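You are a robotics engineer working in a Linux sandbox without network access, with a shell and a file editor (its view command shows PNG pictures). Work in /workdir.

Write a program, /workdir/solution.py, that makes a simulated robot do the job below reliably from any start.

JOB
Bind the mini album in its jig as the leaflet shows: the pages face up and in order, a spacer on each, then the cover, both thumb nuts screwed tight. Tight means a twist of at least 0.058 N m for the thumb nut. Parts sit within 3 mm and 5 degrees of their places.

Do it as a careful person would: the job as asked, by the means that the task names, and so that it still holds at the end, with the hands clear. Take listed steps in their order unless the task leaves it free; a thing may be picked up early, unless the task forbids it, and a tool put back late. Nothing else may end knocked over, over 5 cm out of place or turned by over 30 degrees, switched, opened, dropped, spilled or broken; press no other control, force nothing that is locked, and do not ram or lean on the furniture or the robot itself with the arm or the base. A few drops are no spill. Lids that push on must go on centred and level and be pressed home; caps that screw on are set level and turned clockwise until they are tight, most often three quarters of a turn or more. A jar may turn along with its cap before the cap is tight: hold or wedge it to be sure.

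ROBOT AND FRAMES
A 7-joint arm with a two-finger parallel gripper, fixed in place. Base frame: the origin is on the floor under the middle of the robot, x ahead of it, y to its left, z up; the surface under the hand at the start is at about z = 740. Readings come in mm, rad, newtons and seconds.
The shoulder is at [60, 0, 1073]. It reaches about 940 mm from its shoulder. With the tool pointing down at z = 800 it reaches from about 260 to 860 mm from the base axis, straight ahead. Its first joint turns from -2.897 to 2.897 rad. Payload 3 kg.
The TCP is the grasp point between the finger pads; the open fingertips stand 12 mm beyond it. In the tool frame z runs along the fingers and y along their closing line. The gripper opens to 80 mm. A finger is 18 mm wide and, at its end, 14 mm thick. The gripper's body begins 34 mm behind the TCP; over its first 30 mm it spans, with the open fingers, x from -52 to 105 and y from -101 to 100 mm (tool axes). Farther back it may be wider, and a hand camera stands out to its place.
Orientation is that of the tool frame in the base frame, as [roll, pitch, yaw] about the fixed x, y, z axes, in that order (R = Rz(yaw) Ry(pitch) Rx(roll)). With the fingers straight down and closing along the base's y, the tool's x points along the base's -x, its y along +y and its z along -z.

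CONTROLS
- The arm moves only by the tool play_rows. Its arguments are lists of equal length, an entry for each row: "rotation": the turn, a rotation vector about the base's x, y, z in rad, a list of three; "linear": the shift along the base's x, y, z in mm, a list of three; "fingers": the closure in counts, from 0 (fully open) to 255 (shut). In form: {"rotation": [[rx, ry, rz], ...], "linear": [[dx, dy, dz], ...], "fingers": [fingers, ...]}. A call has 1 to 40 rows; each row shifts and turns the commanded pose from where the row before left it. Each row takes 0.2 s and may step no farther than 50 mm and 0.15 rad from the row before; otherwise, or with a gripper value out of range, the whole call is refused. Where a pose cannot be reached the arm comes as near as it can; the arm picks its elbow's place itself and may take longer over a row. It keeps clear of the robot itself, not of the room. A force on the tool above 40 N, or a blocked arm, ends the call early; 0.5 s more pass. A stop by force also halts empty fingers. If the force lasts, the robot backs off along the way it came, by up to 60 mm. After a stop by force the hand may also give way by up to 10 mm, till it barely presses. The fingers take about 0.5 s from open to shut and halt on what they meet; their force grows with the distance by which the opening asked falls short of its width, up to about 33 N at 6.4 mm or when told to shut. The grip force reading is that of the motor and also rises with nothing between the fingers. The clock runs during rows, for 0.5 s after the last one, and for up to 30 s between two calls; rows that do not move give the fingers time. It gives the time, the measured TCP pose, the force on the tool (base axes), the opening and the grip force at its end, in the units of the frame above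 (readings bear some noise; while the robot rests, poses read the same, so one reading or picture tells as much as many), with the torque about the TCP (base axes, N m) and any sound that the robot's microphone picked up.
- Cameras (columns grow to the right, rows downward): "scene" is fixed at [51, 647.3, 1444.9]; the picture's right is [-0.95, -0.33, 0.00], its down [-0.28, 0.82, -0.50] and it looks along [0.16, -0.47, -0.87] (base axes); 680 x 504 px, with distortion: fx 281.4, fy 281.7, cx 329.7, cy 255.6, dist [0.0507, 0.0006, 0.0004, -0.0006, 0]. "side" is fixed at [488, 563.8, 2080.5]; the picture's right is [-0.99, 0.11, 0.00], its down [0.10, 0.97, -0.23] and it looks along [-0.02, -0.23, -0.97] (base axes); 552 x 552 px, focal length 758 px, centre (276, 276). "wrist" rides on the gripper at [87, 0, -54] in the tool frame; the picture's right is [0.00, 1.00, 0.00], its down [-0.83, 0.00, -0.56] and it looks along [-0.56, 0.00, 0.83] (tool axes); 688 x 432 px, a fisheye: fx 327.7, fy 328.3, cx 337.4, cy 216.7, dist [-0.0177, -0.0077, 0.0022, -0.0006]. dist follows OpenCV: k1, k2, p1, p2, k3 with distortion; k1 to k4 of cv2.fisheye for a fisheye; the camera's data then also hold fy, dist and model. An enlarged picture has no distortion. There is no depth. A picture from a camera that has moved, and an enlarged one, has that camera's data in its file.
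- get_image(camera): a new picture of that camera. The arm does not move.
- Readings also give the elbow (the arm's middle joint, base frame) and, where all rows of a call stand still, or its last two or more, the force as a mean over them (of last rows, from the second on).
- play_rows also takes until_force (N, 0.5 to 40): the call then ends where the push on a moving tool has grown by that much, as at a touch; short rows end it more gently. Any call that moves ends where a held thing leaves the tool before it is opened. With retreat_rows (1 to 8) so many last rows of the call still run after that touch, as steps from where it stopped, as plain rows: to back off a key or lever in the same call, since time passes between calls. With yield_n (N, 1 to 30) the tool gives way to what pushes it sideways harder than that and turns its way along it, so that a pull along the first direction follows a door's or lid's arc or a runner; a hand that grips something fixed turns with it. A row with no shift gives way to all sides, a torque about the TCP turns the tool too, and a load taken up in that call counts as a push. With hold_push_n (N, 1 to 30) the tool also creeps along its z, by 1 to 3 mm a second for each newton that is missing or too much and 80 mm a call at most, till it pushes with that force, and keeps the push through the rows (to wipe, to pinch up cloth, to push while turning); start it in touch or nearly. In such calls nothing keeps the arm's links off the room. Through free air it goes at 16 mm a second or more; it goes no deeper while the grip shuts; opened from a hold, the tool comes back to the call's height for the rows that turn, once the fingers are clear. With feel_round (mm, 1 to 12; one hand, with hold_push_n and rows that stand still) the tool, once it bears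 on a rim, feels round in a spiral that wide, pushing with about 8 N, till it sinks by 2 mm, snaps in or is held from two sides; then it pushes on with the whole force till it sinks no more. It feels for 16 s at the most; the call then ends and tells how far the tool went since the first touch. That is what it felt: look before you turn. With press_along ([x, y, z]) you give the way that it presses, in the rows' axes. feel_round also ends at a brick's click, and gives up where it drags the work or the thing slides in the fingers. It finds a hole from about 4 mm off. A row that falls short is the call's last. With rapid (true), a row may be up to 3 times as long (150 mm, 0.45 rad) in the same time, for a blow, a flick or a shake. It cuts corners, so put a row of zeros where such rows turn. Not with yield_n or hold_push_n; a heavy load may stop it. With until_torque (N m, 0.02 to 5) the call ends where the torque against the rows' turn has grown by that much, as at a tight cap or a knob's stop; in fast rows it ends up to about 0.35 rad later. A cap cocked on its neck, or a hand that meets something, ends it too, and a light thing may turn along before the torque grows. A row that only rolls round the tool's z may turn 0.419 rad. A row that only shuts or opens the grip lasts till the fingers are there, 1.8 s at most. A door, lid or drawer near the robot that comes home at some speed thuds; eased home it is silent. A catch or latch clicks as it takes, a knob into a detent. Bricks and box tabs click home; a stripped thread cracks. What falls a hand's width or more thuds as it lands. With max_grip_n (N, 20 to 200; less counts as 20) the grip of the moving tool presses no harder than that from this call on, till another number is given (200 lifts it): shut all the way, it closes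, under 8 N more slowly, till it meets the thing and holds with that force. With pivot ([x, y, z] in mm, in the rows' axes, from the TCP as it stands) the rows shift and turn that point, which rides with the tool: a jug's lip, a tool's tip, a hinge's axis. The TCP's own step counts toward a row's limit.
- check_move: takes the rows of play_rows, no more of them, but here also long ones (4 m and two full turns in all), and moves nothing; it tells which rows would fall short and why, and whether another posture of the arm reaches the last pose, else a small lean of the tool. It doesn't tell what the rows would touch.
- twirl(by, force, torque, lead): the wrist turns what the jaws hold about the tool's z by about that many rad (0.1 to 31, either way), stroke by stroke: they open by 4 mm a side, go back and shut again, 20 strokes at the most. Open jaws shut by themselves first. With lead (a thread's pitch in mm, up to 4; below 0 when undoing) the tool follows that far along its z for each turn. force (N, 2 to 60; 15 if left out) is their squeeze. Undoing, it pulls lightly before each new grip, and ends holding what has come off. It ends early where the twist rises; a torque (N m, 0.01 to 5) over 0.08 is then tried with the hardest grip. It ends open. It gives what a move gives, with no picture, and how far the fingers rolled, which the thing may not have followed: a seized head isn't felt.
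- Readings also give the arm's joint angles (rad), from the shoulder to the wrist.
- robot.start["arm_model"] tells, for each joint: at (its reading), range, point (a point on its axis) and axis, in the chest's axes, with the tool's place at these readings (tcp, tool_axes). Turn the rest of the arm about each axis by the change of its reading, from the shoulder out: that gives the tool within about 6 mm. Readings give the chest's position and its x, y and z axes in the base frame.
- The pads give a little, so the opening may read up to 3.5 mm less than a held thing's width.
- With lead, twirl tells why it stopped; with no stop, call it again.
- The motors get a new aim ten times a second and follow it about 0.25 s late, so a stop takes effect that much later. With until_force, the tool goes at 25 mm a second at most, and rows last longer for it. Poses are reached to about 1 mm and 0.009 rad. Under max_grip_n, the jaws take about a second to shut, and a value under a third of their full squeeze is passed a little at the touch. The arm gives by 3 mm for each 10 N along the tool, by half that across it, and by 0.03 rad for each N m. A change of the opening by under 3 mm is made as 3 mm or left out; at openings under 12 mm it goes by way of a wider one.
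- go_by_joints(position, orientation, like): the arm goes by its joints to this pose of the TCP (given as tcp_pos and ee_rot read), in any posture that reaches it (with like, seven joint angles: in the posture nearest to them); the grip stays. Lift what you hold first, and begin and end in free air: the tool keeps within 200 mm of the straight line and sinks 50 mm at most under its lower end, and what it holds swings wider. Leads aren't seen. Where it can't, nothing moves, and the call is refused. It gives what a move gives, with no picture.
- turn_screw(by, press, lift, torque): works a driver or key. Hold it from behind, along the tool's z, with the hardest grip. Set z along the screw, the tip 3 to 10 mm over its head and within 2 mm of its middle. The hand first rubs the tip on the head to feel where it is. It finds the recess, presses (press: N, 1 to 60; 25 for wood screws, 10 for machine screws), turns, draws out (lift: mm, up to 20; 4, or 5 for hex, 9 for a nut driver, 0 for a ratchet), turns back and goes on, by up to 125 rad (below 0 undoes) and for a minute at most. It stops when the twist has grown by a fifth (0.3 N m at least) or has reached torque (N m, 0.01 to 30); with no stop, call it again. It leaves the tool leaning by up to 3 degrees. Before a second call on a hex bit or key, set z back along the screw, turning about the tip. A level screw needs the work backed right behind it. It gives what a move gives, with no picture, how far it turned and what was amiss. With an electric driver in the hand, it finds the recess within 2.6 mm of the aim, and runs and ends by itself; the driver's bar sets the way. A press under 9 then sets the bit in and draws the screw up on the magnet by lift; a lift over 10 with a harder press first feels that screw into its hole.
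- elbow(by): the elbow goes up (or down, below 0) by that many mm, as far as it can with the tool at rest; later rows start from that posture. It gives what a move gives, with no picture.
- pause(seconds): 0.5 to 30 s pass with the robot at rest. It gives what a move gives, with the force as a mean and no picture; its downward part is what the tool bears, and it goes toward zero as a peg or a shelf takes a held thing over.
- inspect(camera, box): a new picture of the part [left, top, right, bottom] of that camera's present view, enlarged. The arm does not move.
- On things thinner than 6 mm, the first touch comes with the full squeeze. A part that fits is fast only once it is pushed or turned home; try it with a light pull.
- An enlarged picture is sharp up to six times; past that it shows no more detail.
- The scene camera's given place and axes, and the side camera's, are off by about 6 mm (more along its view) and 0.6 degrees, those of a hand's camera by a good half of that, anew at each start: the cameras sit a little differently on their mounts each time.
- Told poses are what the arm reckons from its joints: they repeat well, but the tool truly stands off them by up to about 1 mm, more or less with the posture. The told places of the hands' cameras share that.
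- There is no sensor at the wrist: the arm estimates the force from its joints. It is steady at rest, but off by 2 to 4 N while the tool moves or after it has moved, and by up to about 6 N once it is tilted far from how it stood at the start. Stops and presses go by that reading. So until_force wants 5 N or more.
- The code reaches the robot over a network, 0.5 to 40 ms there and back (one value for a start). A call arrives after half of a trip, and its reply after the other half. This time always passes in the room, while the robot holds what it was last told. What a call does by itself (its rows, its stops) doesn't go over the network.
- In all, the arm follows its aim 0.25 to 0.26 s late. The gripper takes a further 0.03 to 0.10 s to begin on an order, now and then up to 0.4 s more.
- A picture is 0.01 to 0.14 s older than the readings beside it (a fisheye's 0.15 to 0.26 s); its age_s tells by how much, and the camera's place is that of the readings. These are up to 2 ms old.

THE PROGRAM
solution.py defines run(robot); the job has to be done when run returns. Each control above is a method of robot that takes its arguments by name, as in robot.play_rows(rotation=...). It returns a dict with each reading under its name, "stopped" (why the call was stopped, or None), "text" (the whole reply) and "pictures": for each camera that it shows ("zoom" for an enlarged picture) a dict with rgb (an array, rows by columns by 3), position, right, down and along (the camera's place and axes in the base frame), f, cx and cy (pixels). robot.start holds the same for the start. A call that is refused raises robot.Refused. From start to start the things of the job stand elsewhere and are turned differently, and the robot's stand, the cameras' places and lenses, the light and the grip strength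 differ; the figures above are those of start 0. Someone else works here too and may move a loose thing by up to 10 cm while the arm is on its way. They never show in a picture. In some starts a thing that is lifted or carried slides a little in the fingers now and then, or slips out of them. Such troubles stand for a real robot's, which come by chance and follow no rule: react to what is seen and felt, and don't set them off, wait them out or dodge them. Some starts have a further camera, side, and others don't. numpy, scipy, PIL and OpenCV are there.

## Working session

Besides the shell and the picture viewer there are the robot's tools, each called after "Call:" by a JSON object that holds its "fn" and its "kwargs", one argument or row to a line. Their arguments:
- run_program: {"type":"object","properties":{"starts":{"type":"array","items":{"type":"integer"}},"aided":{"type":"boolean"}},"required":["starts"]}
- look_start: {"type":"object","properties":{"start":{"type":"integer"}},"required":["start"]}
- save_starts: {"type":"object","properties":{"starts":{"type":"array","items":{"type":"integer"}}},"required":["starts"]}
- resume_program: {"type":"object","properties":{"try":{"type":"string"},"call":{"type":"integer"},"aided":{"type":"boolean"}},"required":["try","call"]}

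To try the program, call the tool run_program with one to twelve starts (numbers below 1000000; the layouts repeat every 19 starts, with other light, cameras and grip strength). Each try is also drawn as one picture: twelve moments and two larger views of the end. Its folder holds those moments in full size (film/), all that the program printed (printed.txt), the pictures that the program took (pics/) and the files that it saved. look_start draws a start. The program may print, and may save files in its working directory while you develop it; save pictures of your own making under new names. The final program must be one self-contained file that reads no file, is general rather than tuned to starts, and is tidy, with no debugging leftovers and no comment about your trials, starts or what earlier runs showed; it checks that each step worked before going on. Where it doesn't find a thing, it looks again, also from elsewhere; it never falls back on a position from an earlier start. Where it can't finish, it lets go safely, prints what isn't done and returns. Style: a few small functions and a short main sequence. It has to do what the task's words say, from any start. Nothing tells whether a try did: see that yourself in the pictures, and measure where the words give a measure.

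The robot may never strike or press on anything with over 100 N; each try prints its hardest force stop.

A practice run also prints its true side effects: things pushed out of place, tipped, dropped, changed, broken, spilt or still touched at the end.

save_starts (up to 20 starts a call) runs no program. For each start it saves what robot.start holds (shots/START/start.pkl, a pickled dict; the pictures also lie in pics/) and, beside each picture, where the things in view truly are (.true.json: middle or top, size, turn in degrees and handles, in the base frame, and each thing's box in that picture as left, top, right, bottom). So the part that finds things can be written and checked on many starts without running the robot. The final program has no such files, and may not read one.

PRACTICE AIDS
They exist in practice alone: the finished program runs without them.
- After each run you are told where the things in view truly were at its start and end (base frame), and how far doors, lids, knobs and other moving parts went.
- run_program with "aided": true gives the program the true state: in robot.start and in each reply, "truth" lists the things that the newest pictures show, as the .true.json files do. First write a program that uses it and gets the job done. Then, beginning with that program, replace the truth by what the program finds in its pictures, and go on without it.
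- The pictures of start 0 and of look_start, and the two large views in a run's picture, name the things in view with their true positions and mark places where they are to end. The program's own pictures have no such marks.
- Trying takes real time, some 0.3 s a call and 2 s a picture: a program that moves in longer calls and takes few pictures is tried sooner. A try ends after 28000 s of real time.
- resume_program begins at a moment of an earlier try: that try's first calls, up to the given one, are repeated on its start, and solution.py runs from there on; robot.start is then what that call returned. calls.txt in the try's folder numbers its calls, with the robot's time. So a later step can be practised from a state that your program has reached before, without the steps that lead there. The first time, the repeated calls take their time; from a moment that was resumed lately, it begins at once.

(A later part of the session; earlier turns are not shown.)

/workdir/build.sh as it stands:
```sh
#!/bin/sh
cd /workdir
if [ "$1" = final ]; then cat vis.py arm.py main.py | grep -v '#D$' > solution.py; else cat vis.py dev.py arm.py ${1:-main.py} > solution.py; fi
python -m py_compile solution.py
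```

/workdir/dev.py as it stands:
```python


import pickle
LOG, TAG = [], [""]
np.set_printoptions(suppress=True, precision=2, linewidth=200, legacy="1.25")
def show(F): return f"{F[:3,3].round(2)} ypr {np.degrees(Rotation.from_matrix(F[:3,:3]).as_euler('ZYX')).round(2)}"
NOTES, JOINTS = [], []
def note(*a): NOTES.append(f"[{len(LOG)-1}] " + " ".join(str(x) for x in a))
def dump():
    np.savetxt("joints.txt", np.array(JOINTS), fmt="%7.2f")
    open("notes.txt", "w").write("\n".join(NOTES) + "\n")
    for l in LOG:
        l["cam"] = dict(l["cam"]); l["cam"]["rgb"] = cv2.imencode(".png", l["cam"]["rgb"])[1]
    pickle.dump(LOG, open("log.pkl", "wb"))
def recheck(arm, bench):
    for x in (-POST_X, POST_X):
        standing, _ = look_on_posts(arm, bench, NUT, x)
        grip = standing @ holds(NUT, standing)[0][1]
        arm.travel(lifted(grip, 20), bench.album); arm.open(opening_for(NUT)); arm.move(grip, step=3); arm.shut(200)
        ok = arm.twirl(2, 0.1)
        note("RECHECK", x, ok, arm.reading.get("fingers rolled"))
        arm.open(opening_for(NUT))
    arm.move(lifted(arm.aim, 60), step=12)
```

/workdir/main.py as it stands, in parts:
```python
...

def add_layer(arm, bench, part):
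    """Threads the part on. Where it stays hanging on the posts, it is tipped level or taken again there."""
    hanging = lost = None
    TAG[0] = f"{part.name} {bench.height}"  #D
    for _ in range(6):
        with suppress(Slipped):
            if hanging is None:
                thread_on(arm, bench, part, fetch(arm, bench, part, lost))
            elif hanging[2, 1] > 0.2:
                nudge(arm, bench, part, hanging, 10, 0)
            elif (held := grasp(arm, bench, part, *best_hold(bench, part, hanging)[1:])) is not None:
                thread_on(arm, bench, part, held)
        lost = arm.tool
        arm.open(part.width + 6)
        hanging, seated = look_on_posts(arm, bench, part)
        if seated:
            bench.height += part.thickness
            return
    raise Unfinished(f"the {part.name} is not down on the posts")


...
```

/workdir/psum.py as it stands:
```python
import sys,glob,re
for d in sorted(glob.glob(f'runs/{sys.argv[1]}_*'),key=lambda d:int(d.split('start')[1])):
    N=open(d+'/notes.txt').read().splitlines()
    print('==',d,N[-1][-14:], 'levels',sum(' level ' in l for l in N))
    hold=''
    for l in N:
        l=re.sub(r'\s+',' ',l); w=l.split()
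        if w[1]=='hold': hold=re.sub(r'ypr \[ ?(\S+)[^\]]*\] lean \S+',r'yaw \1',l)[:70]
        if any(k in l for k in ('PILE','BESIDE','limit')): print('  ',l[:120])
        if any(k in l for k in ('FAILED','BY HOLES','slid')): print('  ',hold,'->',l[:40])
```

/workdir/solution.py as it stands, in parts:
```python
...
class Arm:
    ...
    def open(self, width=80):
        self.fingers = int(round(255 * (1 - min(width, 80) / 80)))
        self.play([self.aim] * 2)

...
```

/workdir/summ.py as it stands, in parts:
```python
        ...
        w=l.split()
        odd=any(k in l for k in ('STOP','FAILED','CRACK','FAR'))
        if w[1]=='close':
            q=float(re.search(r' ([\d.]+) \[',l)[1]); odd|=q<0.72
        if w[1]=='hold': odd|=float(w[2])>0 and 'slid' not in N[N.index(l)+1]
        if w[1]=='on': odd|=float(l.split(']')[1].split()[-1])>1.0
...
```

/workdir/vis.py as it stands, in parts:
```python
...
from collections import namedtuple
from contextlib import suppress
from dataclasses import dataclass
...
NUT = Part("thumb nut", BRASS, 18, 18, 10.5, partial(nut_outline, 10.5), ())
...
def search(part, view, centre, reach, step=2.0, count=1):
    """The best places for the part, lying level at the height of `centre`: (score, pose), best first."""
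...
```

Call:
{"fn": "run_program", "kwargs": {
  "starts": [20,26,31,32,34,35]
}}

```text
start 20: the program ran to its end; ended at 537 s after 295 calls; force stops 0; side effects: none; picture: runs/045_start20/film.png
truly, at the start (base frame, mm): heart page middle [358.0, 368.0, 755.0], turned -47.0 degrees; spacer strip middle [434.0, 168.0, 754.0], turned -43.0 degrees; star page middle [607.0, 46.0, 755.0], turned -50.0 degrees; spacer strip middle [457.0, 193.0, 754.0], turned -43.0 degrees; leaf page middle [290.0, 309.0, 755.0], turned -50.0 degrees; spacer strip middle [480.0, 218.0, 754.0], turned -43.0 degrees; butterfly page middle [739.0, 168.0, 755.0], turned -44.0 degrees; spacer strip middle [504.0, 243.0, 754.0], turned -43.0 degrees; flower page middle [425.0, 428.0, 755.0], turned -51.0 degrees; spacer strip middle [527.0, 268.0, 754.0], turned -43.0 degrees; album cover middle [673.0, 107.0, 753.0], turned -46.0 degrees; thumb nut middle [482.0, 518.0, 746.0], turned -86.0 degrees; thumb nut middle [589.0, 406.0, 746.0], turned -87.0 degrees; page rest middle [358.0, 368.0, 746.0], turned -49.0 degrees; spacer rest middle [480.0, 218.0, 746.0], turned -43.0 degrees; album back middle [595.0, 293.0, 778.0], turned -45.0 degrees
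truly, at the end (base frame, mm): heart page middle [594.0, 293.0, 762.0], turned -45.0 degrees; spacer strip middle [609.0, 308.0, 763.0], turned -45.0 degrees; star page middle [595.0, 292.0, 768.0], turned -45.0 degrees; spacer strip middle [609.0, 308.0, 780.0], turned -45.0 degrees; leaf page middle [595.0, 293.0, 773.0], turned -45.0 degrees; spacer strip middle [609.0, 307.0, 774.0], turned -45.0 degrees; butterfly page middle [594.0, 293.0, 779.0], turned -45.0 degrees; spacer strip middle [609.0, 307.0, 769.0], turned -45.0 degrees; flower page middle [595.0, 293.0, 785.0], turned -45.0 degrees; spacer strip middle [610.0, 308.0, 786.0], turned -45.0 degrees; album cover middle [673.0, 107.0, 753.0], turned -46.0 degrees; thumb nut middle [482.0, 518.0, 746.0], turned -86.0 degrees; thumb nut middle [589.0, 406.0, 746.0], turned -87.0 degrees; album back middle [594.0, 293.0, 778.0], turned -45.0 degrees; spacer rest middle [480.0, 218.0, 746.0], turned -43.0 degrees; page rest middle [673.0, 107.0, 746.0], turned -47.0 degrees

start 26: the program ran to its end; ended at 632 s after 343 calls; force stops 2, the hardest at 40 N; side effects: none; picture: runs/045_start26/film.png
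truly, at the start (base frame, mm): heart page middle [223.0, 452.0, 755.0], turned -40.0 degrees; spacer strip middle [306.0, 208.0, 754.0], turned -28.0 degrees; star page middle [464.0, 85.0, 755.0], turned -48.0 degrees; spacer strip middle [322.0, 238.0, 754.0], turned -28.0 degrees; leaf page middle [164.0, 385.0, 755.0], turned -43.0 degrees; spacer strip middle [338.0, 268.0, 754.0], turned -28.0 degrees; butterfly page middle [592.0, 211.0, 755.0], turned -42.0 degrees; spacer strip middle [354.0, 298.0, 754.0], turned -28.0 degrees; flower page middle [283.0, 519.0, 755.0], turned -44.0 degrees; spacer strip middle [370.0, 328.0, 754.0], turned -28.0 degrees; album cover middle [528.0, 148.0, 753.0], turned -44.0 degrees; thumb nut middle [500.0, 436.0, 746.0], turned 55.0 degrees; thumb nut middle [642.0, 118.0, 746.0], turned 124.0 degrees; album back middle [453.0, 364.0, 778.0], turned -45.0 degrees; page rest middle [223.0, 452.0, 746.0], turned -42.0 degrees; spacer rest middle [338.0, 268.0, 746.0], turned -28.0 degrees
truly, at the end (base frame, mm): heart page middle [454.0, 364.0, 762.0], turned -45.0 degrees; spacer strip middle [469.0, 378.0, 780.0], turned -45.0 degrees; star page middle [454.0, 364.0, 768.0], turned -45.0 degrees; spacer strip middle [469.0, 379.0, 786.0], turned -45.0 degrees; leaf page middle [454.0, 363.0, 773.0], turned -45.0 degrees; spacer strip middle [468.0, 378.0, 774.0], turned -45.0 degrees; butterfly page middle [454.0, 363.0, 779.0], turned -45.0 degrees; spacer strip middle [468.0, 378.0, 763.0], turned -45.0 degrees; flower page middle [454.0, 363.0, 785.0], turned -45.0 degrees; spacer strip middle [468.0, 378.0, 769.0], turned -45.0 degrees; album cover middle [528.0, 148.0, 753.0], turned -44.0 degrees; thumb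 nut middle [500.0, 436.0, 746.0], turned 55.0 degrees; thumb nut middle [642.0, 118.0, 746.0], turned 124.0 degrees; album back middle [454.0, 364.0, 778.0], turned -45.0 degrees; spacer rest middle [339.0, 269.0, 746.0], turned -28.0 degrees; page rest middle [528.0, 148.0, 746.0], turned -45.0 degrees

start 31: the program ran to its end; ended at 506 s after 291 calls; force stops 0; side effects: none; picture: runs/045_start31/film.png
truly, at the start (base frame, mm): heart page middle [244.0, 491.0, 755.0], turned -43.0 degrees; spacer strip middle [359.0, 151.0, 754.0], turned -22.0 degrees; star page middle [495.0, 59.0, 755.0], turned -47.0 degrees; spacer strip middle [371.0, 183.0, 754.0], turned -22.0 degrees; leaf page middle [180.0, 427.0, 755.0], turned -46.0 degrees; spacer strip middle [384.0, 214.0, 754.0], turned -22.0 degrees; butterfly page middle [620.0, 188.0, 755.0], turned -41.0 degrees; spacer strip middle [396.0, 246.0, 754.0], turned -22.0 degrees; flower page middle [307.0, 555.0, 755.0], turned -47.0 degrees; spacer strip middle [409.0, 278.0, 754.0], turned -22.0 degrees; album cover middle [558.0, 124.0, 753.0], turned -43.0 degrees; thumb nut middle [486.0, 470.0, 746.0], turned -115.0 degrees; thumb nut middle [711.0, 389.0, 746.0], turned -80.0 degrees; spacer rest middle [384.0, 214.0, 746.0], turned -22.0 degrees; album back middle [453.0, 364.0, 778.0], turned -45.0 degrees; page rest middle [558.0, 124.0, 746.0], turned -44.0 degrees
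truly, at the end (base frame, mm): heart page middle [453.0, 364.0, 762.0], turned -45.0 degrees; spacer strip middle [468.0, 378.0, 769.0], turned -45.0 degrees; star page middle [453.0, 364.0, 768.0], turned -45.0 degrees; spacer strip middle [468.0, 379.0, 786.0], turned -45.0 degrees; leaf page middle [454.0, 364.0, 773.0], turned -45.0 degrees; spacer strip middle [468.0, 379.0, 780.0], turned -45.0 degrees; butterfly page middle [454.0, 363.0, 779.0], turned -45.0 degrees; spacer strip middle [468.0, 378.0, 774.0], turned -45.0 degrees; flower page middle [454.0, 363.0, 785.0], turned -45.0 degrees; spacer strip middle [468.0, 379.0, 763.0], turned -45.0 degrees; album cover middle [558.0, 124.0, 753.0], turned -43.0 degrees; thumb nut middle [486.0, 470.0, 746.0], turned -115.0 degrees; thumb nut middle [711.0, 389.0, 746.0], turned -80.0 degrees; album back middle [453.0, 364.0, 778.0], turned -45.0 degrees; spacer rest middle [384.0, 214.0, 746.0], turned -22.0 degrees; leaflet middle [562.0, 590.0, 873.0], turned -48.0 degrees

start 32: the program ran to its end; ended at 540 s after 297 calls; force stops 0; side effects: none; picture: runs/045_start32/film.png
truly, at the start (base frame, mm): heart page middle [271.0, 460.0, 755.0], turned -51.0 degrees; spacer strip middle [302.0, 237.0, 754.0], turned -46.0 degrees; star page middle [462.0, 80.0, 755.0], turned -50.0 degrees; spacer strip middle [326.0, 261.0, 754.0], turned -46.0 degrees; leaf page middle [199.0, 406.0, 755.0], turned -54.0 degrees; spacer strip middle [351.0, 284.0, 754.0], turned -46.0 degrees; butterfly page middle [594.0, 202.0, 755.0], turned -44.0 degrees; spacer strip middle [375.0, 308.0, 754.0], turned -46.0 degrees; flower page middle [344.0, 514.0, 755.0], turned -55.0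 degrees; spacer strip middle [400.0, 332.0, 754.0], turned -46.0 degrees; album cover middle [528.0, 141.0, 753.0], turned -46.0 degrees; thumb nut middle [547.0, 438.0, 746.0], turned 33.0 degrees; thumb nut middle [509.0, 421.0, 746.0], turned -65.0 degrees; page rest middle [271.0, 460.0, 746.0], turned -53.0 degrees; pine tree card middle [74.0, 892.0, 791.0], turned -45.0 degrees
truly, at the end (base frame, mm): heart page middle [454.0, 365.0, 762.0], turned -45.0 degrees; spacer strip middle [468.0, 379.0, 763.0], turned -45.0 degrees; star page middle [454.0, 364.0, 768.0], turned -45.0 degrees; spacer strip middle [468.0, 379.0, 780.0], turned -45.0 degrees; leaf page middle [454.0, 364.0, 773.0], turned -45.0 degrees; spacer strip middle [468.0, 379.0, 774.0], turned -45.0 degrees; butterfly page middle [453.0, 364.0, 779.0], turned -45.0 degrees; spacer strip middle [468.0, 379.0, 769.0], turned -45.0 degrees; flower page middle [453.0, 364.0, 785.0], turned -45.0 degrees; spacer strip middle [468.0, 379.0, 786.0], turned -45.0 degrees; album cover middle [528.0, 141.0, 753.0], turned -46.0 degrees; thumb nut middle [547.0, 438.0, 746.0], turned 33.0 degrees; thumb nut middle [509.0, 421.0, 746.0], turned -65.0 degrees; album back middle [454.0, 364.0, 778.0], turned -45.0 degrees; spacer rest middle [350.0, 284.0, 746.0], turned -46.0 degrees; page rest middle [271.0, 460.0, 746.0], turned -53.0 degrees

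start 34: the program ran to its end; ended at 777 s after 398 calls; force stops 0; side effects: none; picture: runs/045_start34/film.png
truly, at the start (base frame, mm): heart page middle [383.0, -210.0, 755.0], turned -139.0 degrees; spacer strip middle [174.0, -274.0, 754.0], turned -127.0 degrees; star page middle [10.0, -488.0, 755.0], turned -141.0 degrees; spacer strip middle [201.0, -295.0, 754.0], turned -127.0 degrees; leaf page middle [326.0, -140.0, 755.0], turned -142.0 degrees; spacer strip middle [228.0, -315.0, 754.0], turned -127.0 degrees; butterfly page middle [131.0, -621.0, 755.0], turned -135.0 degrees; spacer strip middle [256.0, -336.0, 754.0], turned -127.0 degrees; flower page middle [440.0, -279.0, 755.0], turned -143.0 degrees; spacer strip middle [283.0, -357.0, 754.0], turned -127.0 degrees; album cover middle [71.0, -554.0, 753.0], turned -137.0 degrees; thumb nut middle [307.0, -540.0, 746.0], turned -48.0 degrees; thumb nut middle [106.0, -351.0, 746.0], turned 149.0 degrees; page rest middle [383.0, -210.0, 746.0], turned -141.0 degrees; spacer rest middle [228.0, -315.0, 746.0], turned -127.0 degrees; album back middle [293.0, -453.0, 778.0], turned -135.0 degrees
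truly, at the end (base frame, mm): heart page middle [293.0, -453.0, 762.0], turned -135.0 degrees; spacer strip middle [245.0, -317.0, 760.0], turned -127.0 degrees; star page middle [293.0, -453.0, 768.0], turned -135.0 degrees; spacer strip middle [307.0, -468.0, 769.0], turned -135.0 degrees; leaf page middle [292.0, -453.0, 773.0], turned -135.0 degrees; spacer strip middle [307.0, -468.0, 774.0], turned -135.0 degrees; butterfly page middle [293.0, -453.0, 779.0], turned -135.0 degrees; spacer strip middle [308.0, -468.0, 780.0], turned -135.0 degrees; flower page middle [293.0, -453.0, 785.0], turned -135.0 degrees; spacer strip middle [307.0, -468.0, 763.0], turned -135.0 degrees; album cover middle [71.0, -554.0, 753.0], turned -137.0 degrees; thumb nut middle [307.0, -540.0, 746.0], turned -48.0 degrees; thumb nut middle [106.0, -351.0, 746.0], turned 149.0 degrees; album back middle [293.0, -453.0, 778.0], turned -135.0 degrees; page rest middle [71.0, -554.0, 746.0], turned -138.0 degrees; spacer rest middle [228.0, -315.0, 746.0], turned -127.0 degrees
no spacer strip could be found and taken

start 35: the program ran to its end; ended at 514 s after 285 calls; force stops 0; side effects: none; picture: runs/045_start35/film.png
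truly, at the start (base frame, mm): heart page middle [445.0, 432.0, 755.0], turned -27.0 degrees; spacer strip middle [471.0, 156.0, 754.0], turned -34.0 degrees; star page middle [620.0, 52.0, 755.0], turned -53.0 degrees; spacer strip middle [490.0, 185.0, 754.0], turned -34.0 degrees; leaf page middle [401.0, 354.0, 755.0], turned -30.0 degrees; spacer strip middle [509.0, 213.0, 754.0], turned -34.0 degrees; butterfly page middle [758.0, 167.0, 755.0], turned -47.0 degrees; spacer strip middle [528.0, 241.0, 754.0], turned -34.0 degrees; flower page middle [489.0, 511.0, 755.0], turned -31.0 degrees; spacer strip middle [546.0, 270.0, 754.0], turned -34.0 degrees; album cover middle [689.0, 110.0, 753.0], turned -49.0 degrees; thumb nut middle [636.0, 457.0, 746.0], turned 44.0 degrees; thumb nut middle [734.0, 384.0, 746.0], turned 55.0 degrees; spacer rest middle [509.0, 213.0, 746.0], turned -34.0 degrees; page rest middle [445.0, 432.0, 746.0], turned -29.0 degrees; album back middle [630.0, 329.0, 778.0], turned -45.0 degrees
truly, at the end (base frame, mm): heart page middle [630.0, 328.0, 762.0], turned -45.0 degrees; spacer strip middle [645.0, 343.0, 774.0], turned -45.0 degrees; star page middle [630.0, 328.0, 768.0], turned -45.0 degrees; spacer strip middle [645.0, 342.0, 786.0], turned -45.0 degrees; leaf page middle [630.0, 328.0, 773.0], turned -45.0 degrees; spacer strip middle [645.0, 342.0, 780.0], turned -45.0 degrees; butterfly page middle [630.0, 328.0, 779.0], turned -45.0 degrees; spacer strip middle [645.0, 343.0, 769.0], turned -45.0 degrees; flower page middle [630.0, 328.0, 785.0], turned -45.0 degrees; spacer strip middle [645.0, 343.0, 763.0], turned -45.0 degrees; album cover middle [689.0, 110.0, 753.0], turned -49.0 degrees; thumb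 nut middle [636.0, 457.0, 746.0], turned 44.0 degrees; thumb nut middle [734.0, 384.0, 746.0], turned 55.0 degrees; album back middle [630.0, 328.0, 778.0], turned -45.0 degrees; spacer rest middle [509.0, 213.0, 746.0], turned -34.0 degrees; page rest middle [445.0, 432.0, 746.0], turned -29.0 degrees
```

```bash
cd /workdir && python psum.py 045
```

```text
== runs/045_start20 83] DONE 537.0 levels 40
   [10] PILE 3 [ 2.5 -4.7 14. ] -0.3 top [ -25.51 -104.7 1.25] ypr [-15.45 -0.02 -0.03]
   [12] BESIDE [ 0.8 -13.5 16. ]
   [76] hold -1.27 [-29.68 -66.87 -4.97] yaw 1.83 21.0 -1.0 [-3.9 5.3 25. -> [76] slid -25.0 [-1.0, 1.4, 6.5]
== runs/045_start26 93] DONE 632.4 levels 41
   [10] PILE 1 [-7. -7.6 14. ] 0.02 top [ -7.41 -191.57 1.12] ypr [17.68 0.05 0.1 ]
   [12] BESIDE [ -6. -13.7 16. ]
   [48] hold -5.79 [ -7. -192.12 3.83] yaw 16.11 0.0 1.0 [ 97.8 48.9 96.1 -> [49] BY HOLES
   [49] STOP stopped in row 1: the force on the tool passed its limit at 40 N (the readings are from af [311.4, 232.4, 770.
   [48] hold -5.79 [ -7. -192.12 3.83] yaw 16.11 0.0 1.0 [ 97.8 48.9 96.1 -> [49] GRASP FAILED 9.4
   [65] hold -4.01 [ -5.32 -195.59 0.93] yaw 15.95 0.0 1.0 [100.5 46.6 10 -> [66] GRASP FAILED 6.9
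   [67] hold -5.12 [ -5.11 -197.43 -0.47] yaw 15.74 0.0 -1.0 [102.7 45.2  -> [68] BY HOLES
   [67] hold -5.12 [ -5.11 -197.43 -0.47] yaw 15.74 0.0 -1.0 [102.7 45.2  -> [68] GRASP FAILED 0.0
   [69] hold -4.66 [ -3.78 -177.28 -3.57] yaw 16.08 0.0 1.0 [ 85.9 37.1 8 -> [70] GRASP FAILED 19.8
   [72] STOP stopped in row 6: the force on the tool passed its limit at 40 N (the readings are from af [299.7, 207.3, 768.
   [72] hold -6.44 [ -2.43 -206.02 -2.14] yaw 16.06 0.0 1.0 [109.7 45.6 1 -> [72] slid -24.6 [0.0, -1.8, 2.3]
== runs/045_start31 85] DONE 505.5 levels 43
   [10] PILE 1 [11.9 0.6 14. ] 0.02 top [ 80.3 -180.99 1.12] ypr [24.81 -0.03 0.03]
   [12] BESIDE [ 4.7 -12.6 16. ]
   [35] hold -5.05 [ 79.69 -181.06 1.37] yaw 24.87 0.0 1.0 [ 92.1 40. 100 -> [36] BY HOLES
== runs/045_start32 84] DONE 539.5 levels 41
   [10] PILE 3 [13.5 -2.8 14. ] -0.02 top [ -1.55 -98.37 1.35] ypr [-2.26 0. 0.09]
   [12] BESIDE [ -0. -12.9 16. ]
   [21] hold -7.8 [ -1.44 -98.63 3.04] yaw -2.2 0.0 1.0 [27.3 14.1 57.6 5 -> [22] BY HOLES
   [77] hold -2.34 [-14.87 -60.8 -3.55] yaw -1.4 0.0 1.0 [-4.8 4. 23. 26. -> [77] slid -25.0 [1.9, 2.2, 6.9]
== runs/045_start34 9 10.45 -0.21] levels 37
   [10] PILE 2 [-12.6 8.5 14. ] 0.05 top [ -64.24 -136.4 0.79] ypr [10.54 0.07 0.05]
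   [12] BESIDE [ -6.3 -12.9 16. ]
   [51] hold -3.82 [ -62.48 -132.92 0.63] yaw 7.58 0.0 1.0 [55.2 32.1 57. -> [52] BY HOLES
   [51] hold -3.82 [ -62.48 -132.92 0.63] yaw 7.58 0.0 1.0 [55.2 32.1 57. -> [52] GRASP FAILED 6.1
   [53] hold -4.73 [ -62.35 -131.03 0.54] yaw 7.94 0.0 -1.0 [53.7 32.1 61 -> [54] BY HOLES
   [53] hold -4.73 [ -62.35 -131.03 0.54] yaw 7.94 0.0 -1.0 [53.7 32.1 61 -> [54] GRASP FAILED 6.1
   [55] hold -5.31 [ -51.5 -140.56 -2.43] yaw 7.07 0.0 1.0 [62.9 29.1 65. -> [55] slid -21.2 [2.0, -2.1, 7.5]
   [71] hold -3.32 [ -55.45 -111.3 -3.45] yaw 7.99 0.0 1.0 [35.7 19.7 52. -> [72] GRASP FAILED 20.1
   [73] hold -3.34 [ -57.15 -110.67 -5.12] yaw 8.35 0.0 -1.0 [35.3 18.6 5 -> [74] GRASP FAILED 20.1
   [75] hold -3.57 [ -55.45 -110.81 -2.33] yaw 8. -14.0 1.0 [37.3 20.7 54 -> [75] slid 6.7 [-2.9, 1.0, 9.4]
   [77] hold -4.59 [ -56.83 -104.44 -1.15] yaw 8.27 14.0 -1.0 [27.8 12.5  -> [78] GRASP FAILED 21.4
   [79] hold -2.86 [ -58.15 -104.73 -4.88] yaw 8.24 -21.0 1.0 [33. 20.7 4 -> [80] GRASP FAILED 21.8
   [81] hold -2.35 [ -56.77 -104.37 -4.12] yaw 8.06 0.0 1.0 [30. 13.6 46. -> [81] slid 4.0 [-2.8, 1.5, 8.0]
   [82] hold -3.92 [-59.1 -99.94 -5.89] yaw 8.27 0.0 -1.0 [25.9 9.3 48.7  -> [83] BY HOLES
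== runs/045_start35 82] DONE 513.7 levels 40
   [10] PILE 2 [-11.2 -4. 14. ] -0.15 top [ -13.76 -173.88 1.19] ypr [2.6 0.03 0.09]
   [12] BESIDE [ 0.6 -13.6 16. ]
```

```bash
cd /workdir && python - <<'EOF'
s=open('main.py').read()
s=s.replace('''def add_layer(arm, bench, part):''','''@contextmanager
def carrying(part):
    """Ends the attempt, but not the job, if the part slips out of the fingers."""
    try:
        yield
    except Slipped:
        print(f"The {part.name} slipped out of the fingers; looking for it.")


def add_layer(arm, bench, part):''')
s=s.replace('''        with suppress(Slipped):
            if hanging is None:''','''        with carrying(part):
            if hanging is None:''')
s=s.replace('''        with suppress(Slipped):
            if standing is None:''','''        with carrying(NUT):
            if standing is None:''')
open('main.py','w').write(s)
s=open('vis.py').read()
s=s.replace("from contextlib import suppress","from contextlib import contextmanager, suppress")
open('vis.py','w').write(s)
s=open('summ.py').read()
s=s.replace("('STOP','FAILED','CRACK','FAR')","('FAILED','CRACK','BY HOLES','limit','slid')")
s=s.replace("if w[1]=='hold': odd|=float(w[2])>0 and 'slid' not in N[N.index(l)+1]","")
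s=s.replace("q=float(re.search(r' ([\\d.]+) \\[',l)[1]); odd|=q<0.72","q=float(re.search(r' ([\\d.]+) \\[',l)[1]); odd|=q<(0.3 if 'nut' in l else 0.7)")
open('summ.py','w').write(s)
EOF
./build.sh final && awk 'length>120{print FILENAME": "FNR": "length}' solution.py; wc -l solution.py; python -m pyflakes solution.py 2>/dev/null; grep -n "note(\|TAG\|LOG" solution.py; ./build.sh
```

```text
1002 solution.py
```

Call:
{"fn": "run_program", "kwargs": {
  "starts": [213,214,215,216,217,218,219,220,221,222]
}}

```text
start 213: the program ran to its end; ended at 979 s after 352 calls; force stops 0; side effects: none; picture: runs/046_start213/film.png
truly, at the start (base frame, mm): heart page middle [333.0, 427.0, 755.0], turned -39.0 degrees; spacer strip middle [375.0, 146.0, 754.0], turned -26.0 degrees; star page middle [584.0, 44.0, 755.0], turned -57.0 degrees; spacer strip middle [390.0, 177.0, 754.0], turned -26.0 degrees; leaf page middle [275.0, 359.0, 755.0], turned -42.0 degrees; spacer strip middle [405.0, 207.0, 754.0], turned -26.0 degrees; butterfly page middle [729.0, 151.0, 755.0], turned -51.0 degrees; spacer strip middle [420.0, 238.0, 754.0], turned -26.0 degrees; flower page middle [392.0, 495.0, 755.0], turned -43.0 degrees; spacer strip middle [435.0, 268.0, 754.0], turned -26.0 degrees; album cover middle [656.0, 98.0, 753.0], turned -53.0 degrees; thumb nut middle [656.0, 275.0, 746.0], turned -68.0 degrees; thumb nut middle [500.0, 120.0, 746.0], turned 55.0 degrees; spacer rest middle [405.0, 207.0, 746.0], turned -26.0 degrees; album back middle [524.0, 293.0, 778.0], turned -45.0 degrees; page rest middle [656.0, 98.0, 746.0], turned -54.0 degrees
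truly, at the end (base frame, mm): heart page middle [524.0, 293.0, 762.0], turned -45.0 degrees; spacer strip middle [538.0, 308.0, 786.0], turned -45.0 degrees; star page middle [524.0, 293.0, 768.0], turned -45.0 degrees; spacer strip middle [539.0, 307.0, 781.0], turned -45.0 degrees; leaf page middle [524.0, 293.0, 774.0], turned -45.0 degrees; spacer strip middle [538.0, 308.0, 775.0], turned -45.0 degrees; butterfly page middle [524.0, 293.0, 780.0], turned -45.0 degrees; spacer strip middle [539.0, 308.0, 763.0], turned -45.0 degrees; flower page middle [524.0, 293.0, 785.0], turned -45.0 degrees; spacer strip middle [538.0, 308.0, 769.0], turned -45.0 degrees; album cover middle [524.0, 293.0, 790.0], turned -45.0 degrees; thumb nut middle [507.0, 340.0, 797.0], turned 108.0 degrees; thumb nut middle [571.0, 276.0, 797.0], turned -99.0 degrees; album back middle [524.0, 293.0, 778.0], turned -45.0 degrees; spacer rest middle [405.0, 207.0, 746.0], turned -26.0 degrees; page rest middle [656.0, 98.0, 746.0], turned -54.0 degrees

start 214: the program ran to its end; ended at 965 s after 354 calls; force stops 0; side effects: none; picture: runs/046_start214/film.png
truly, at the start (base frame, mm): heart page middle [218.0, 456.0, 755.0], turned -44.0 degrees; spacer strip middle [319.0, 201.0, 754.0], turned -32.0 degrees; star page middle [496.0, 78.0, 755.0], turned -43.0 degrees; spacer strip middle [337.0, 230.0, 754.0], turned -32.0 degrees; leaf page middle [154.0, 393.0, 755.0], turned -47.0 degrees; spacer strip middle [355.0, 259.0, 754.0], turned -32.0 degrees; butterfly page middle [612.0, 216.0, 755.0], turned -37.0 degrees; spacer strip middle [373.0, 287.0, 754.0], turned -32.0 degrees; flower page middle [283.0, 519.0, 755.0], turned -48.0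 degrees; spacer strip middle [392.0, 316.0, 754.0], turned -32.0 degrees; album cover middle [554.0, 147.0, 753.0], turned -39.0 degrees; thumb nut middle [455.0, 451.0, 746.0], turned -90.0 degrees; thumb nut middle [540.0, 373.0, 746.0], turned -166.0 degrees; page rest middle [554.0, 147.0, 746.0], turned -40.0 degrees; spacer rest middle [355.0, 259.0, 746.0], turned -32.0 degrees; album back middle [453.0, 364.0, 778.0], turned -45.0 degrees
truly, at the end (base frame, mm): heart page middle [454.0, 364.0, 762.0], turned -45.0 degrees; spacer strip middle [468.0, 378.0, 786.0], turned -45.0 degrees; star page middle [453.0, 364.0, 768.0], turned -45.0 degrees; spacer strip middle [468.0, 378.0, 781.0], turned -45.0 degrees; leaf page middle [453.0, 364.0, 774.0], turned -45.0 degrees; spacer strip middle [468.0, 378.0, 769.0], turned -45.0 degrees; butterfly page middle [453.0, 364.0, 780.0], turned -45.0 degrees; spacer strip middle [468.0, 378.0, 763.0], turned -45.0 degrees; flower page middle [454.0, 364.0, 785.0], turned -45.0 degrees; spacer strip middle [468.0, 378.0, 775.0], turned -45.0 degrees; album cover middle [454.0, 363.0, 790.0], turned -45.0 degrees; thumb nut middle [500.0, 347.0, 797.0], turned 109.0 degrees; thumb nut middle [436.0, 410.0, 797.0], turned 34.0 degrees; album back middle [453.0, 364.0, 778.0], turned -45.0 degrees; spacer rest middle [355.0, 259.0, 746.0], turned -32.0 degrees; page rest middle [554.0, 147.0, 746.0], turned -40.0 degrees

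start 215: the program ran to its end; ended at 1081 s after 416 calls; force stops 0; side effects: none; picture: runs/046_start215/film.png
truly, at the start (base frame, mm): heart page middle [397.0, -218.0, 755.0], turned -128.0 degrees; spacer strip middle [136.0, -322.0, 754.0], turned -145.0 degrees; star page middle [16.0, -493.0, 755.0], turned -143.0 degrees; spacer strip middle [155.0, -350.0, 754.0], turned -145.0 degrees; leaf page middle [329.0, -160.0, 755.0], turned -131.0 degrees; spacer strip middle [175.0, -378.0, 754.0], turned -145.0 degrees; butterfly page middle [131.0, -632.0, 755.0], turned -137.0 degrees; spacer strip middle [194.0, -406.0, 754.0], turned -145.0 degrees; flower page middle [466.0, -276.0, 755.0], turned -132.0 degrees; spacer strip middle [214.0, -433.0, 754.0], turned -145.0 degrees; album cover middle [73.0, -562.0, 753.0], turned -139.0 degrees; thumb nut middle [296.0, -292.0, 746.0], turned -112.0 degrees; thumb nut middle [218.0, -669.0, 746.0], turned -121.0 degrees; page rest middle [397.0, -218.0, 746.0], turned -130.0 degrees; album back middle [293.0, -453.0, 778.0], turned -135.0 degrees; spacer rest middle [175.0, -378.0, 746.0], turned -145.0 degrees
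truly, at the end (base frame, mm): heart page middle [293.0, -454.0, 762.0], turned -135.0 degrees; spacer strip middle [308.0, -468.0, 781.0], turned -135.0 degrees; star page middle [293.0, -454.0, 768.0], turned -135.0 degrees; spacer strip middle [308.0, -468.0, 775.0], turned -135.0 degrees; leaf page middle [293.0, -454.0, 774.0], turned -135.0 degrees; spacer strip middle [308.0, -468.0, 769.0], turned -135.0 degrees; butterfly page middle [293.0, -454.0, 780.0], turned -135.0 degrees; spacer strip middle [308.0, -468.0, 763.0], turned -135.0 degrees; flower page middle [293.0, -453.0, 785.0], turned -135.0 degrees; spacer strip middle [308.0, -468.0, 786.0], turned -135.0 degrees; album cover middle [293.0, -453.0, 790.0], turned -135.0 degrees; thumb nut middle [340.0, -436.0, 797.0], turned 112.0 degrees; thumb nut middle [276.0, -500.0, 797.0], turned -163.0 degrees; album back middle [293.0, -453.0, 778.0], turned -135.0 degrees; spacer rest middle [175.0, -377.0, 746.0], turned -145.0 degrees; page rest middle [72.0, -566.0, 746.0], turned -141.0 degrees

start 216: the program ran to its end; ended at 1023 s after 382 calls; force stops 0; side effects: none; picture: runs/046_start216/film.png
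truly, at the start (base frame, mm): heart page middle [223.0, 452.0, 755.0], turned -40.0 degrees; spacer strip middle [306.0, 208.0, 754.0], turned -28.0 degrees; star page middle [464.0, 85.0, 755.0], turned -48.0 degrees; spacer strip middle [322.0, 238.0, 754.0], turned -28.0 degrees; leaf page middle [164.0, 385.0, 755.0], turned -43.0 degrees; spacer strip middle [338.0, 268.0, 754.0], turned -28.0 degrees; butterfly page middle [592.0, 211.0, 755.0], turned -42.0 degrees; spacer strip middle [354.0, 298.0, 754.0], turned -28.0 degrees; flower page middle [283.0, 519.0, 755.0], turned -44.0 degrees; spacer strip middle [370.0, 328.0, 754.0], turned -28.0 degrees; album cover middle [528.0, 148.0, 753.0], turned -44.0 degrees; thumb nut middle [500.0, 436.0, 746.0], turned 55.0 degrees; thumb nut middle [642.0, 118.0, 746.0], turned 124.0 degrees; page rest middle [223.0, 452.0, 746.0], turned -42.0 degrees; spacer rest middle [338.0, 268.0, 746.0], turned -28.0 degrees; album back middle [453.0, 364.0, 778.0], turned -45.0 degrees
truly, at the end (base frame, mm): heart page middle [453.0, 364.0, 762.0], turned -46.0 degrees; spacer strip middle [468.0, 378.0, 786.0], turned -45.0 degrees; star page middle [453.0, 364.0, 768.0], turned -45.0 degrees; spacer strip middle [468.0, 379.0, 781.0], turned -45.0 degrees; leaf page middle [454.0, 364.0, 774.0], turned -45.0 degrees; spacer strip middle [468.0, 378.0, 775.0], turned -45.0 degrees; butterfly page middle [454.0, 364.0, 780.0], turned -45.0 degrees; spacer strip middle [468.0, 378.0, 763.0], turned -45.0 degrees; flower page middle [453.0, 364.0, 785.0], turned -45.0 degrees; spacer strip middle [468.0, 378.0, 769.0], turned -45.0 degrees; album cover middle [453.0, 364.0, 790.0], turned -45.0 degrees; thumb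 nut middle [437.0, 411.0, 797.0], turned -154.0 degrees; thumb nut middle [500.0, 347.0, 797.0], turned 36.0 degrees; album back middle [453.0, 364.0, 778.0], turned -45.0 degrees; spacer rest middle [338.0, 268.0, 746.0], turned -28.0 degrees; page rest middle [223.0, 452.0, 746.0], turned -42.0 degrees
The star page slipped out of the fingers; looking for it.
The butterfly page slipped out of the fingers; looking for it.

start 217: the program ran to its end; ended at 1001 s after 378 calls; force stops 0; side effects: none; picture: runs/046_start217/film.png
truly, at the start (base frame, mm): heart page middle [441.0, 444.0, 755.0], turned -35.0 degrees; spacer strip middle [502.0, 153.0, 754.0], turned -23.0 degrees; star page middle [636.0, 36.0, 755.0], turned -56.0 degrees; spacer strip middle [515.0, 185.0, 754.0], turned -23.0 degrees; leaf page middle [388.0, 372.0, 755.0], turned -38.0 degrees; spacer strip middle [528.0, 216.0, 754.0], turned -23.0 degrees; butterfly page middle [779.0, 146.0, 755.0], turned -50.0 degrees; spacer strip middle [542.0, 247.0, 754.0], turned -23.0 degrees; flower page middle [495.0, 516.0, 755.0], turned -39.0 degrees; spacer strip middle [555.0, 279.0, 754.0], turned -23.0 degrees; album cover middle [708.0, 91.0, 753.0], turned -52.0 degrees; thumb nut middle [739.0, 359.0, 746.0], turned -83.0 degrees; thumb nut middle [824.0, 221.0, 746.0], turned -60.0 degrees
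truly, at the end (base frame, mm): heart page middle [630.0, 329.0, 762.0], turned -45.0 degrees; spacer strip middle [645.0, 344.0, 786.0], turned -44.0 degrees; star page middle [630.0, 329.0, 768.0], turned -45.0 degrees; spacer strip middle [645.0, 343.0, 781.0], turned -44.0 degrees; leaf page middle [630.0, 329.0, 774.0], turned -45.0 degrees; spacer strip middle [645.0, 344.0, 775.0], turned -45.0 degrees; butterfly page middle [630.0, 329.0, 780.0], turned -44.0 degrees; spacer strip middle [645.0, 344.0, 763.0], turned -44.0 degrees; flower page middle [630.0, 329.0, 785.0], turned -44.0 degrees; spacer strip middle [645.0, 344.0, 769.0], turned -45.0 degrees; album cover middle [630.0, 329.0, 790.0], turned -44.0 degrees; thumb nut middle [613.0, 375.0, 797.0], turned 109.0 degrees; thumb nut middle [677.0, 312.0, 797.0], turned 150.0 degrees; album back middle [630.0, 329.0, 778.0], turned -45.0 degrees; spacer rest middle [528.0, 216.0, 746.0], turned -23.0 degrees; page rest middle [441.0, 444.0, 746.0], turned -37.0 degrees
The star page slipped out of the fingers; looking for it.
The album cover slipped out of the fingers; looking for it.

start 218: the program ran to its end; ended at 1033 s after 381 calls; force stops 0; side effects: none; picture: runs/046_start218/film.png
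truly, at the start (base frame, mm): heart page middle [355.0, -269.0, 755.0], turned -121.0 degrees; spacer strip middle [127.0, -330.0, 754.0], turned -146.0 degrees; star page middle [-30.0, -481.0, 755.0], turned -141.0 degrees; spacer strip middle [146.0, -358.0, 754.0], turned -146.0 degrees; leaf page middle [279.0, -220.0, 755.0], turned -124.0 degrees; spacer strip middle [166.0, -386.0, 754.0], turned -146.0 degrees; butterfly page middle [92.0, -614.0, 755.0], turned -135.0 degrees; spacer strip middle [185.0, -414.0, 754.0], turned -146.0 degrees; flower page middle [430.0, -317.0, 755.0], turned -125.0 degrees; spacer strip middle [204.0, -443.0, 754.0], turned -146.0 degrees; album cover middle [31.0, -548.0, 753.0], turned -137.0 degrees; thumb nut middle [277.0, -560.0, 746.0], turned -158.0 degrees; thumb nut middle [229.0, -668.0, 746.0], turned 22.0 degrees; page rest middle [355.0, -269.0, 746.0], turned -123.0 degrees; album back middle [258.0, -489.0, 778.0], turned -135.0 degrees; spacer rest middle [166.0, -386.0, 746.0], turned -146.0 degrees
truly, at the end (base frame, mm): heart page middle [258.0, -489.0, 762.0], turned -135.0 degrees; spacer strip middle [272.0, -503.0, 781.0], turned -135.0 degrees; star page middle [258.0, -488.0, 768.0], turned -135.0 degrees; spacer strip middle [272.0, -503.0, 775.0], turned -135.0 degrees; leaf page middle [258.0, -489.0, 774.0], turned -135.0 degrees; spacer strip middle [272.0, -503.0, 769.0], turned -135.0 degrees; butterfly page middle [258.0, -488.0, 780.0], turned -135.0 degrees; spacer strip middle [272.0, -503.0, 763.0], turned -135.0 degrees; flower page middle [257.0, -488.0, 785.0], turned -135.0 degrees; spacer strip middle [272.0, -503.0, 786.0], turned -135.0 degrees; album cover middle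 [257.0, -488.0, 790.0], turned -135.0 degrees; thumb nut middle [304.0, -472.0, 797.0], turned 47.0 degrees; thumb nut middle [241.0, -535.0, 797.0], turned -132.0 degrees; album back middle [258.0, -489.0, 778.0], turned -135.0 degrees; spacer rest middle [166.0, -386.0, 746.0], turned -145.0 degrees; page rest middle [31.0, -548.0, 746.0], turned -138.0 degrees
The heart page slipped out of the fingers; looking for it.

start 219: the program ran to its end; ended at 1323 s after 439 calls; force stops 0; side effects: none; picture: runs/046_start219/film.png
truly, at the start (base frame, mm): heart page middle [444.0, 59.0, 755.0], turned -93.0 degrees; spacer strip middle [298.0, -128.0, 754.0], turned -93.0 degrees; star page middle [369.0, -379.0, 755.0], turned -90.0 degrees; spacer strip middle [332.0, -130.0, 754.0], turned -93.0 degrees; leaf page middle [354.0, 67.0, 755.0], turned -96.0 degrees; spacer strip middle [366.0, -132.0, 754.0], turned -93.0 degrees; butterfly page middle [548.0, -371.0, 755.0], turned -84.0 degrees; spacer strip middle [400.0, -134.0, 754.0], turned -93.0 degrees; flower page middle [533.0, 51.0, 755.0], turned -97.0 degrees; spacer strip middle [434.0, -136.0, 754.0], turned -93.0 degrees; album cover middle [458.0, -375.0, 753.0], turned -86.0 degrees; thumb nut middle [680.0, 111.0, 746.0], turned -61.0 degrees; thumb nut middle [620.0, -68.0, 746.0], turned 85.0 degrees; page rest middle [458.0, -375.0, 746.0], turned -87.0 degrees; spacer rest middle [366.0, -132.0, 746.0], turned -93.0 degrees; album back middle [528.0, -163.0, 778.0], turned -90.0 degrees
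truly, at the end (base frame, mm): heart page middle [528.0, -163.0, 762.0], turned -90.0 degrees; spacer strip middle [549.0, -163.0, 786.0], turned -90.0 degrees; star page middle [528.0, -163.0, 768.0], turned -90.0 degrees; spacer strip middle [549.0, -163.0, 781.0], turned -91.0 degrees; leaf page middle [528.0, -163.0, 774.0], turned -91.0 degrees; spacer strip middle [549.0, -163.0, 775.0], turned -90.0 degrees; butterfly page middle [528.0, -163.0, 780.0], turned -91.0 degrees; spacer strip middle [549.0, -163.0, 769.0], turned -90.0 degrees; flower page middle [528.0, -163.0, 785.0], turned -90.0 degrees; spacer strip middle [549.0, -163.0, 763.0], turned -90.0 degrees; album cover middle [528.0, -163.0, 790.0], turned -90.0 degrees; thumb nut middle [549.0, -208.0, 797.0], turned -158.0 degrees; thumb nut middle [549.0, -118.0, 797.0], turned -99.0 degrees; album back middle [528.0, -163.0, 778.0], turned -90.0 degrees; spacer rest middle [366.0, -132.0, 746.0], turned -93.0 degrees; page rest middle [458.0, -375.0, 746.0], turned -87.0 degrees
The star page slipped out of the fingers; looking for it.
Stopped: the thumb nuts do not stay tight. Not done: last tightening of both nuts

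start 220: the program ran to its end; ended at 989 s after 361 calls; force stops 1, the hardest at 40 N; side effects: none; picture: runs/046_start220/film.png
truly, at the start (base frame, mm): heart page middle [408.0, 21.0, 755.0], turned -81.0 degrees; spacer strip middle [313.0, -175.0, 754.0], turned -82.0 degrees; star page middle [320.0, -450.0, 755.0], turned -87.0 degrees; spacer strip middle [347.0, -170.0, 754.0], turned -82.0 degrees; leaf page middle [319.0, 10.0, 755.0], turned -84.0 degrees; spacer strip middle [380.0, -166.0, 754.0], turned -82.0 degrees; butterfly page middle [499.0, -430.0, 755.0], turned -81.0 degrees; spacer strip middle [414.0, -161.0, 754.0], turned -82.0 degrees; flower page middle [497.0, 31.0, 755.0], turned -85.0 degrees; spacer strip middle [448.0, -157.0, 754.0], turned -82.0 degrees; album cover middle [410.0, -440.0, 753.0], turned -83.0 degrees; thumb nut middle [617.0, -266.0, 746.0], turned 136.0 degrees; thumb nut middle [461.0, -276.0, 746.0], turned -70.0 degrees; page rest middle [410.0, -440.0, 746.0], turned -84.0 degrees; spacer rest middle [380.0, -166.0, 746.0], turned -82.0 degrees; album back middle [528.0, -213.0, 778.0], turned -90.0 degrees
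truly, at the end (base frame, mm): heart page middle [528.0, -213.0, 762.0], turned -90.0 degrees; spacer strip middle [549.0, -213.0, 786.0], turned -90.0 degrees; star page middle [528.0, -213.0, 768.0], turned -90.0 degrees; spacer strip middle [549.0, -213.0, 781.0], turned -90.0 degrees; leaf page middle [528.0, -213.0, 774.0], turned -90.0 degrees; spacer strip middle [549.0, -213.0, 775.0], turned -90.0 degrees; butterfly page middle [528.0, -213.0, 780.0], turned -90.0 degrees; spacer strip middle [549.0, -213.0, 763.0], turned -90.0 degrees; flower page middle [528.0, -213.0, 785.0], turned -90.0 degrees; spacer strip middle [549.0, -213.0, 769.0], turned -90.0 degrees; album cover middle [528.0, -213.0, 790.0], turned -90.0 degrees; thumb nut middle [549.0, -168.0, 797.0], turned -33.0 degrees; thumb nut middle [549.0, -258.0, 797.0], turned 107.0 degrees; album back middle [528.0, -213.0, 778.0], turned -90.0 degrees; spacer rest middle [380.0, -166.0, 746.0], turned -82.0 degrees; page rest middle [408.0, 21.0, 746.0], turned -83.0 degrees

start 221: the program ran to its end; ended at 1080 s after 374 calls; force stops 0; side effects: none; picture: runs/046_start221/film.png
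truly, at the start (base frame, mm): heart page middle [244.0, 491.0, 755.0], turned -43.0 degrees; spacer strip middle [359.0, 151.0, 754.0], turned -22.0 degrees; star page middle [495.0, 59.0, 755.0], turned -47.0 degrees; spacer strip middle [371.0, 183.0, 754.0], turned -22.0 degrees; leaf page middle [180.0, 427.0, 755.0], turned -46.0 degrees; spacer strip middle [384.0, 214.0, 754.0], turned -22.0 degrees; butterfly page middle [620.0, 188.0, 755.0], turned -41.0 degrees; spacer strip middle [396.0, 246.0, 754.0], turned -22.0 degrees; flower page middle [307.0, 555.0, 755.0], turned -47.0 degrees; spacer strip middle [409.0, 278.0, 754.0], turned -22.0 degrees; album cover middle [558.0, 124.0, 753.0], turned -43.0 degrees; thumb nut middle [486.0, 470.0, 746.0], turned -115.0 degrees; thumb nut middle [711.0, 389.0, 746.0], turned -80.0 degrees; page rest middle [558.0, 124.0, 746.0], turned -44.0 degrees; spacer rest middle [384.0, 214.0, 746.0], turned -22.0 degrees; album back middle [453.0, 364.0, 778.0], turned -45.0 degrees
truly, at the end (base frame, mm): heart page middle [454.0, 364.0, 762.0], turned -45.0 degrees; spacer strip middle [468.0, 378.0, 786.0], turned -45.0 degrees; star page middle [454.0, 364.0, 768.0], turned -45.0 degrees; spacer strip middle [468.0, 379.0, 781.0], turned -45.0 degrees; leaf page middle [454.0, 364.0, 774.0], turned -45.0 degrees; spacer strip middle [468.0, 378.0, 775.0], turned -45.0 degrees; butterfly page middle [454.0, 364.0, 780.0], turned -45.0 degrees; spacer strip middle [468.0, 378.0, 769.0], turned -45.0 degrees; flower page middle [453.0, 364.0, 785.0], turned -45.0 degrees; spacer strip middle [468.0, 379.0, 763.0], turned -45.0 degrees; album cover middle [453.0, 364.0, 790.0], turned -45.0 degrees; thumb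 nut middle [437.0, 411.0, 797.0], turned 61.0 degrees; thumb nut middle [500.0, 347.0, 797.0], turned 22.0 degrees; album back middle [454.0, 364.0, 778.0], turned -45.0 degrees; spacer rest middle [384.0, 214.0, 746.0], turned -22.0 degrees; page rest middle [558.0, 124.0, 746.0], turned -44.0 degrees

start 222: the program ran to its end; ended at 1000 s after 359 calls; force stops 0; side effects: none; picture: runs/046_start222/film.png
truly, at the start (base frame, mm): heart page middle [271.0, 460.0, 755.0], turned -51.0 degrees; spacer strip middle [302.0, 237.0, 754.0], turned -46.0 degrees; star page middle [462.0, 80.0, 755.0], turned -50.0 degrees; spacer strip middle [326.0, 261.0, 754.0], turned -46.0 degrees; leaf page middle [199.0, 406.0, 755.0], turned -54.0 degrees; spacer strip middle [351.0, 284.0, 754.0], turned -46.0 degrees; butterfly page middle [594.0, 202.0, 755.0], turned -44.0 degrees; spacer strip middle [375.0, 308.0, 754.0], turned -46.0 degrees; flower page middle [344.0, 514.0, 755.0], turned -55.0 degrees; spacer strip middle [400.0, 332.0, 754.0], turned -46.0 degrees; album cover middle [528.0, 141.0, 753.0], turned -46.0 degrees; thumb nut middle [547.0, 438.0, 746.0], turned 33.0 degrees; thumb nut middle [509.0, 421.0, 746.0], turned -65.0 degrees; spacer rest middle [350.0, 284.0, 746.0], turned -46.0 degrees; album back middle [453.0, 364.0, 778.0], turned -45.0 degrees; page rest middle [528.0, 141.0, 746.0], turned -47.0 degrees
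truly, at the end (base frame, mm): heart page middle [453.0, 364.0, 762.0], turned -45.0 degrees; spacer strip middle [468.0, 378.0, 781.0], turned -45.0 degrees; star page middle [453.0, 364.0, 768.0], turned -45.0 degrees; spacer strip middle [468.0, 378.0, 775.0], turned -45.0 degrees; leaf page middle [453.0, 364.0, 774.0], turned -45.0 degrees; spacer strip middle [468.0, 379.0, 769.0], turned -45.0 degrees; butterfly page middle [453.0, 364.0, 780.0], turned -45.0 degrees; spacer strip middle [468.0, 379.0, 763.0], turned -45.0 degrees; flower page middle [453.0, 364.0, 785.0], turned -45.0 degrees; spacer strip middle [468.0, 379.0, 786.0], turned -45.0 degrees; album cover middle [453.0, 364.0, 790.0], turned -45.0 degrees; thumb nut middle [500.0, 347.0, 797.0], turned -128.0 degrees; thumb nut middle [436.0, 410.0, 797.0], turned 142.0 degrees; album back middle [453.0, 364.0, 778.0], turned -45.0 degrees; spacer rest middle [350.0, 284.0, 746.0], turned -46.0 degrees; page rest middle [528.0, 141.0, 746.0], turned -47.0 degrees
```

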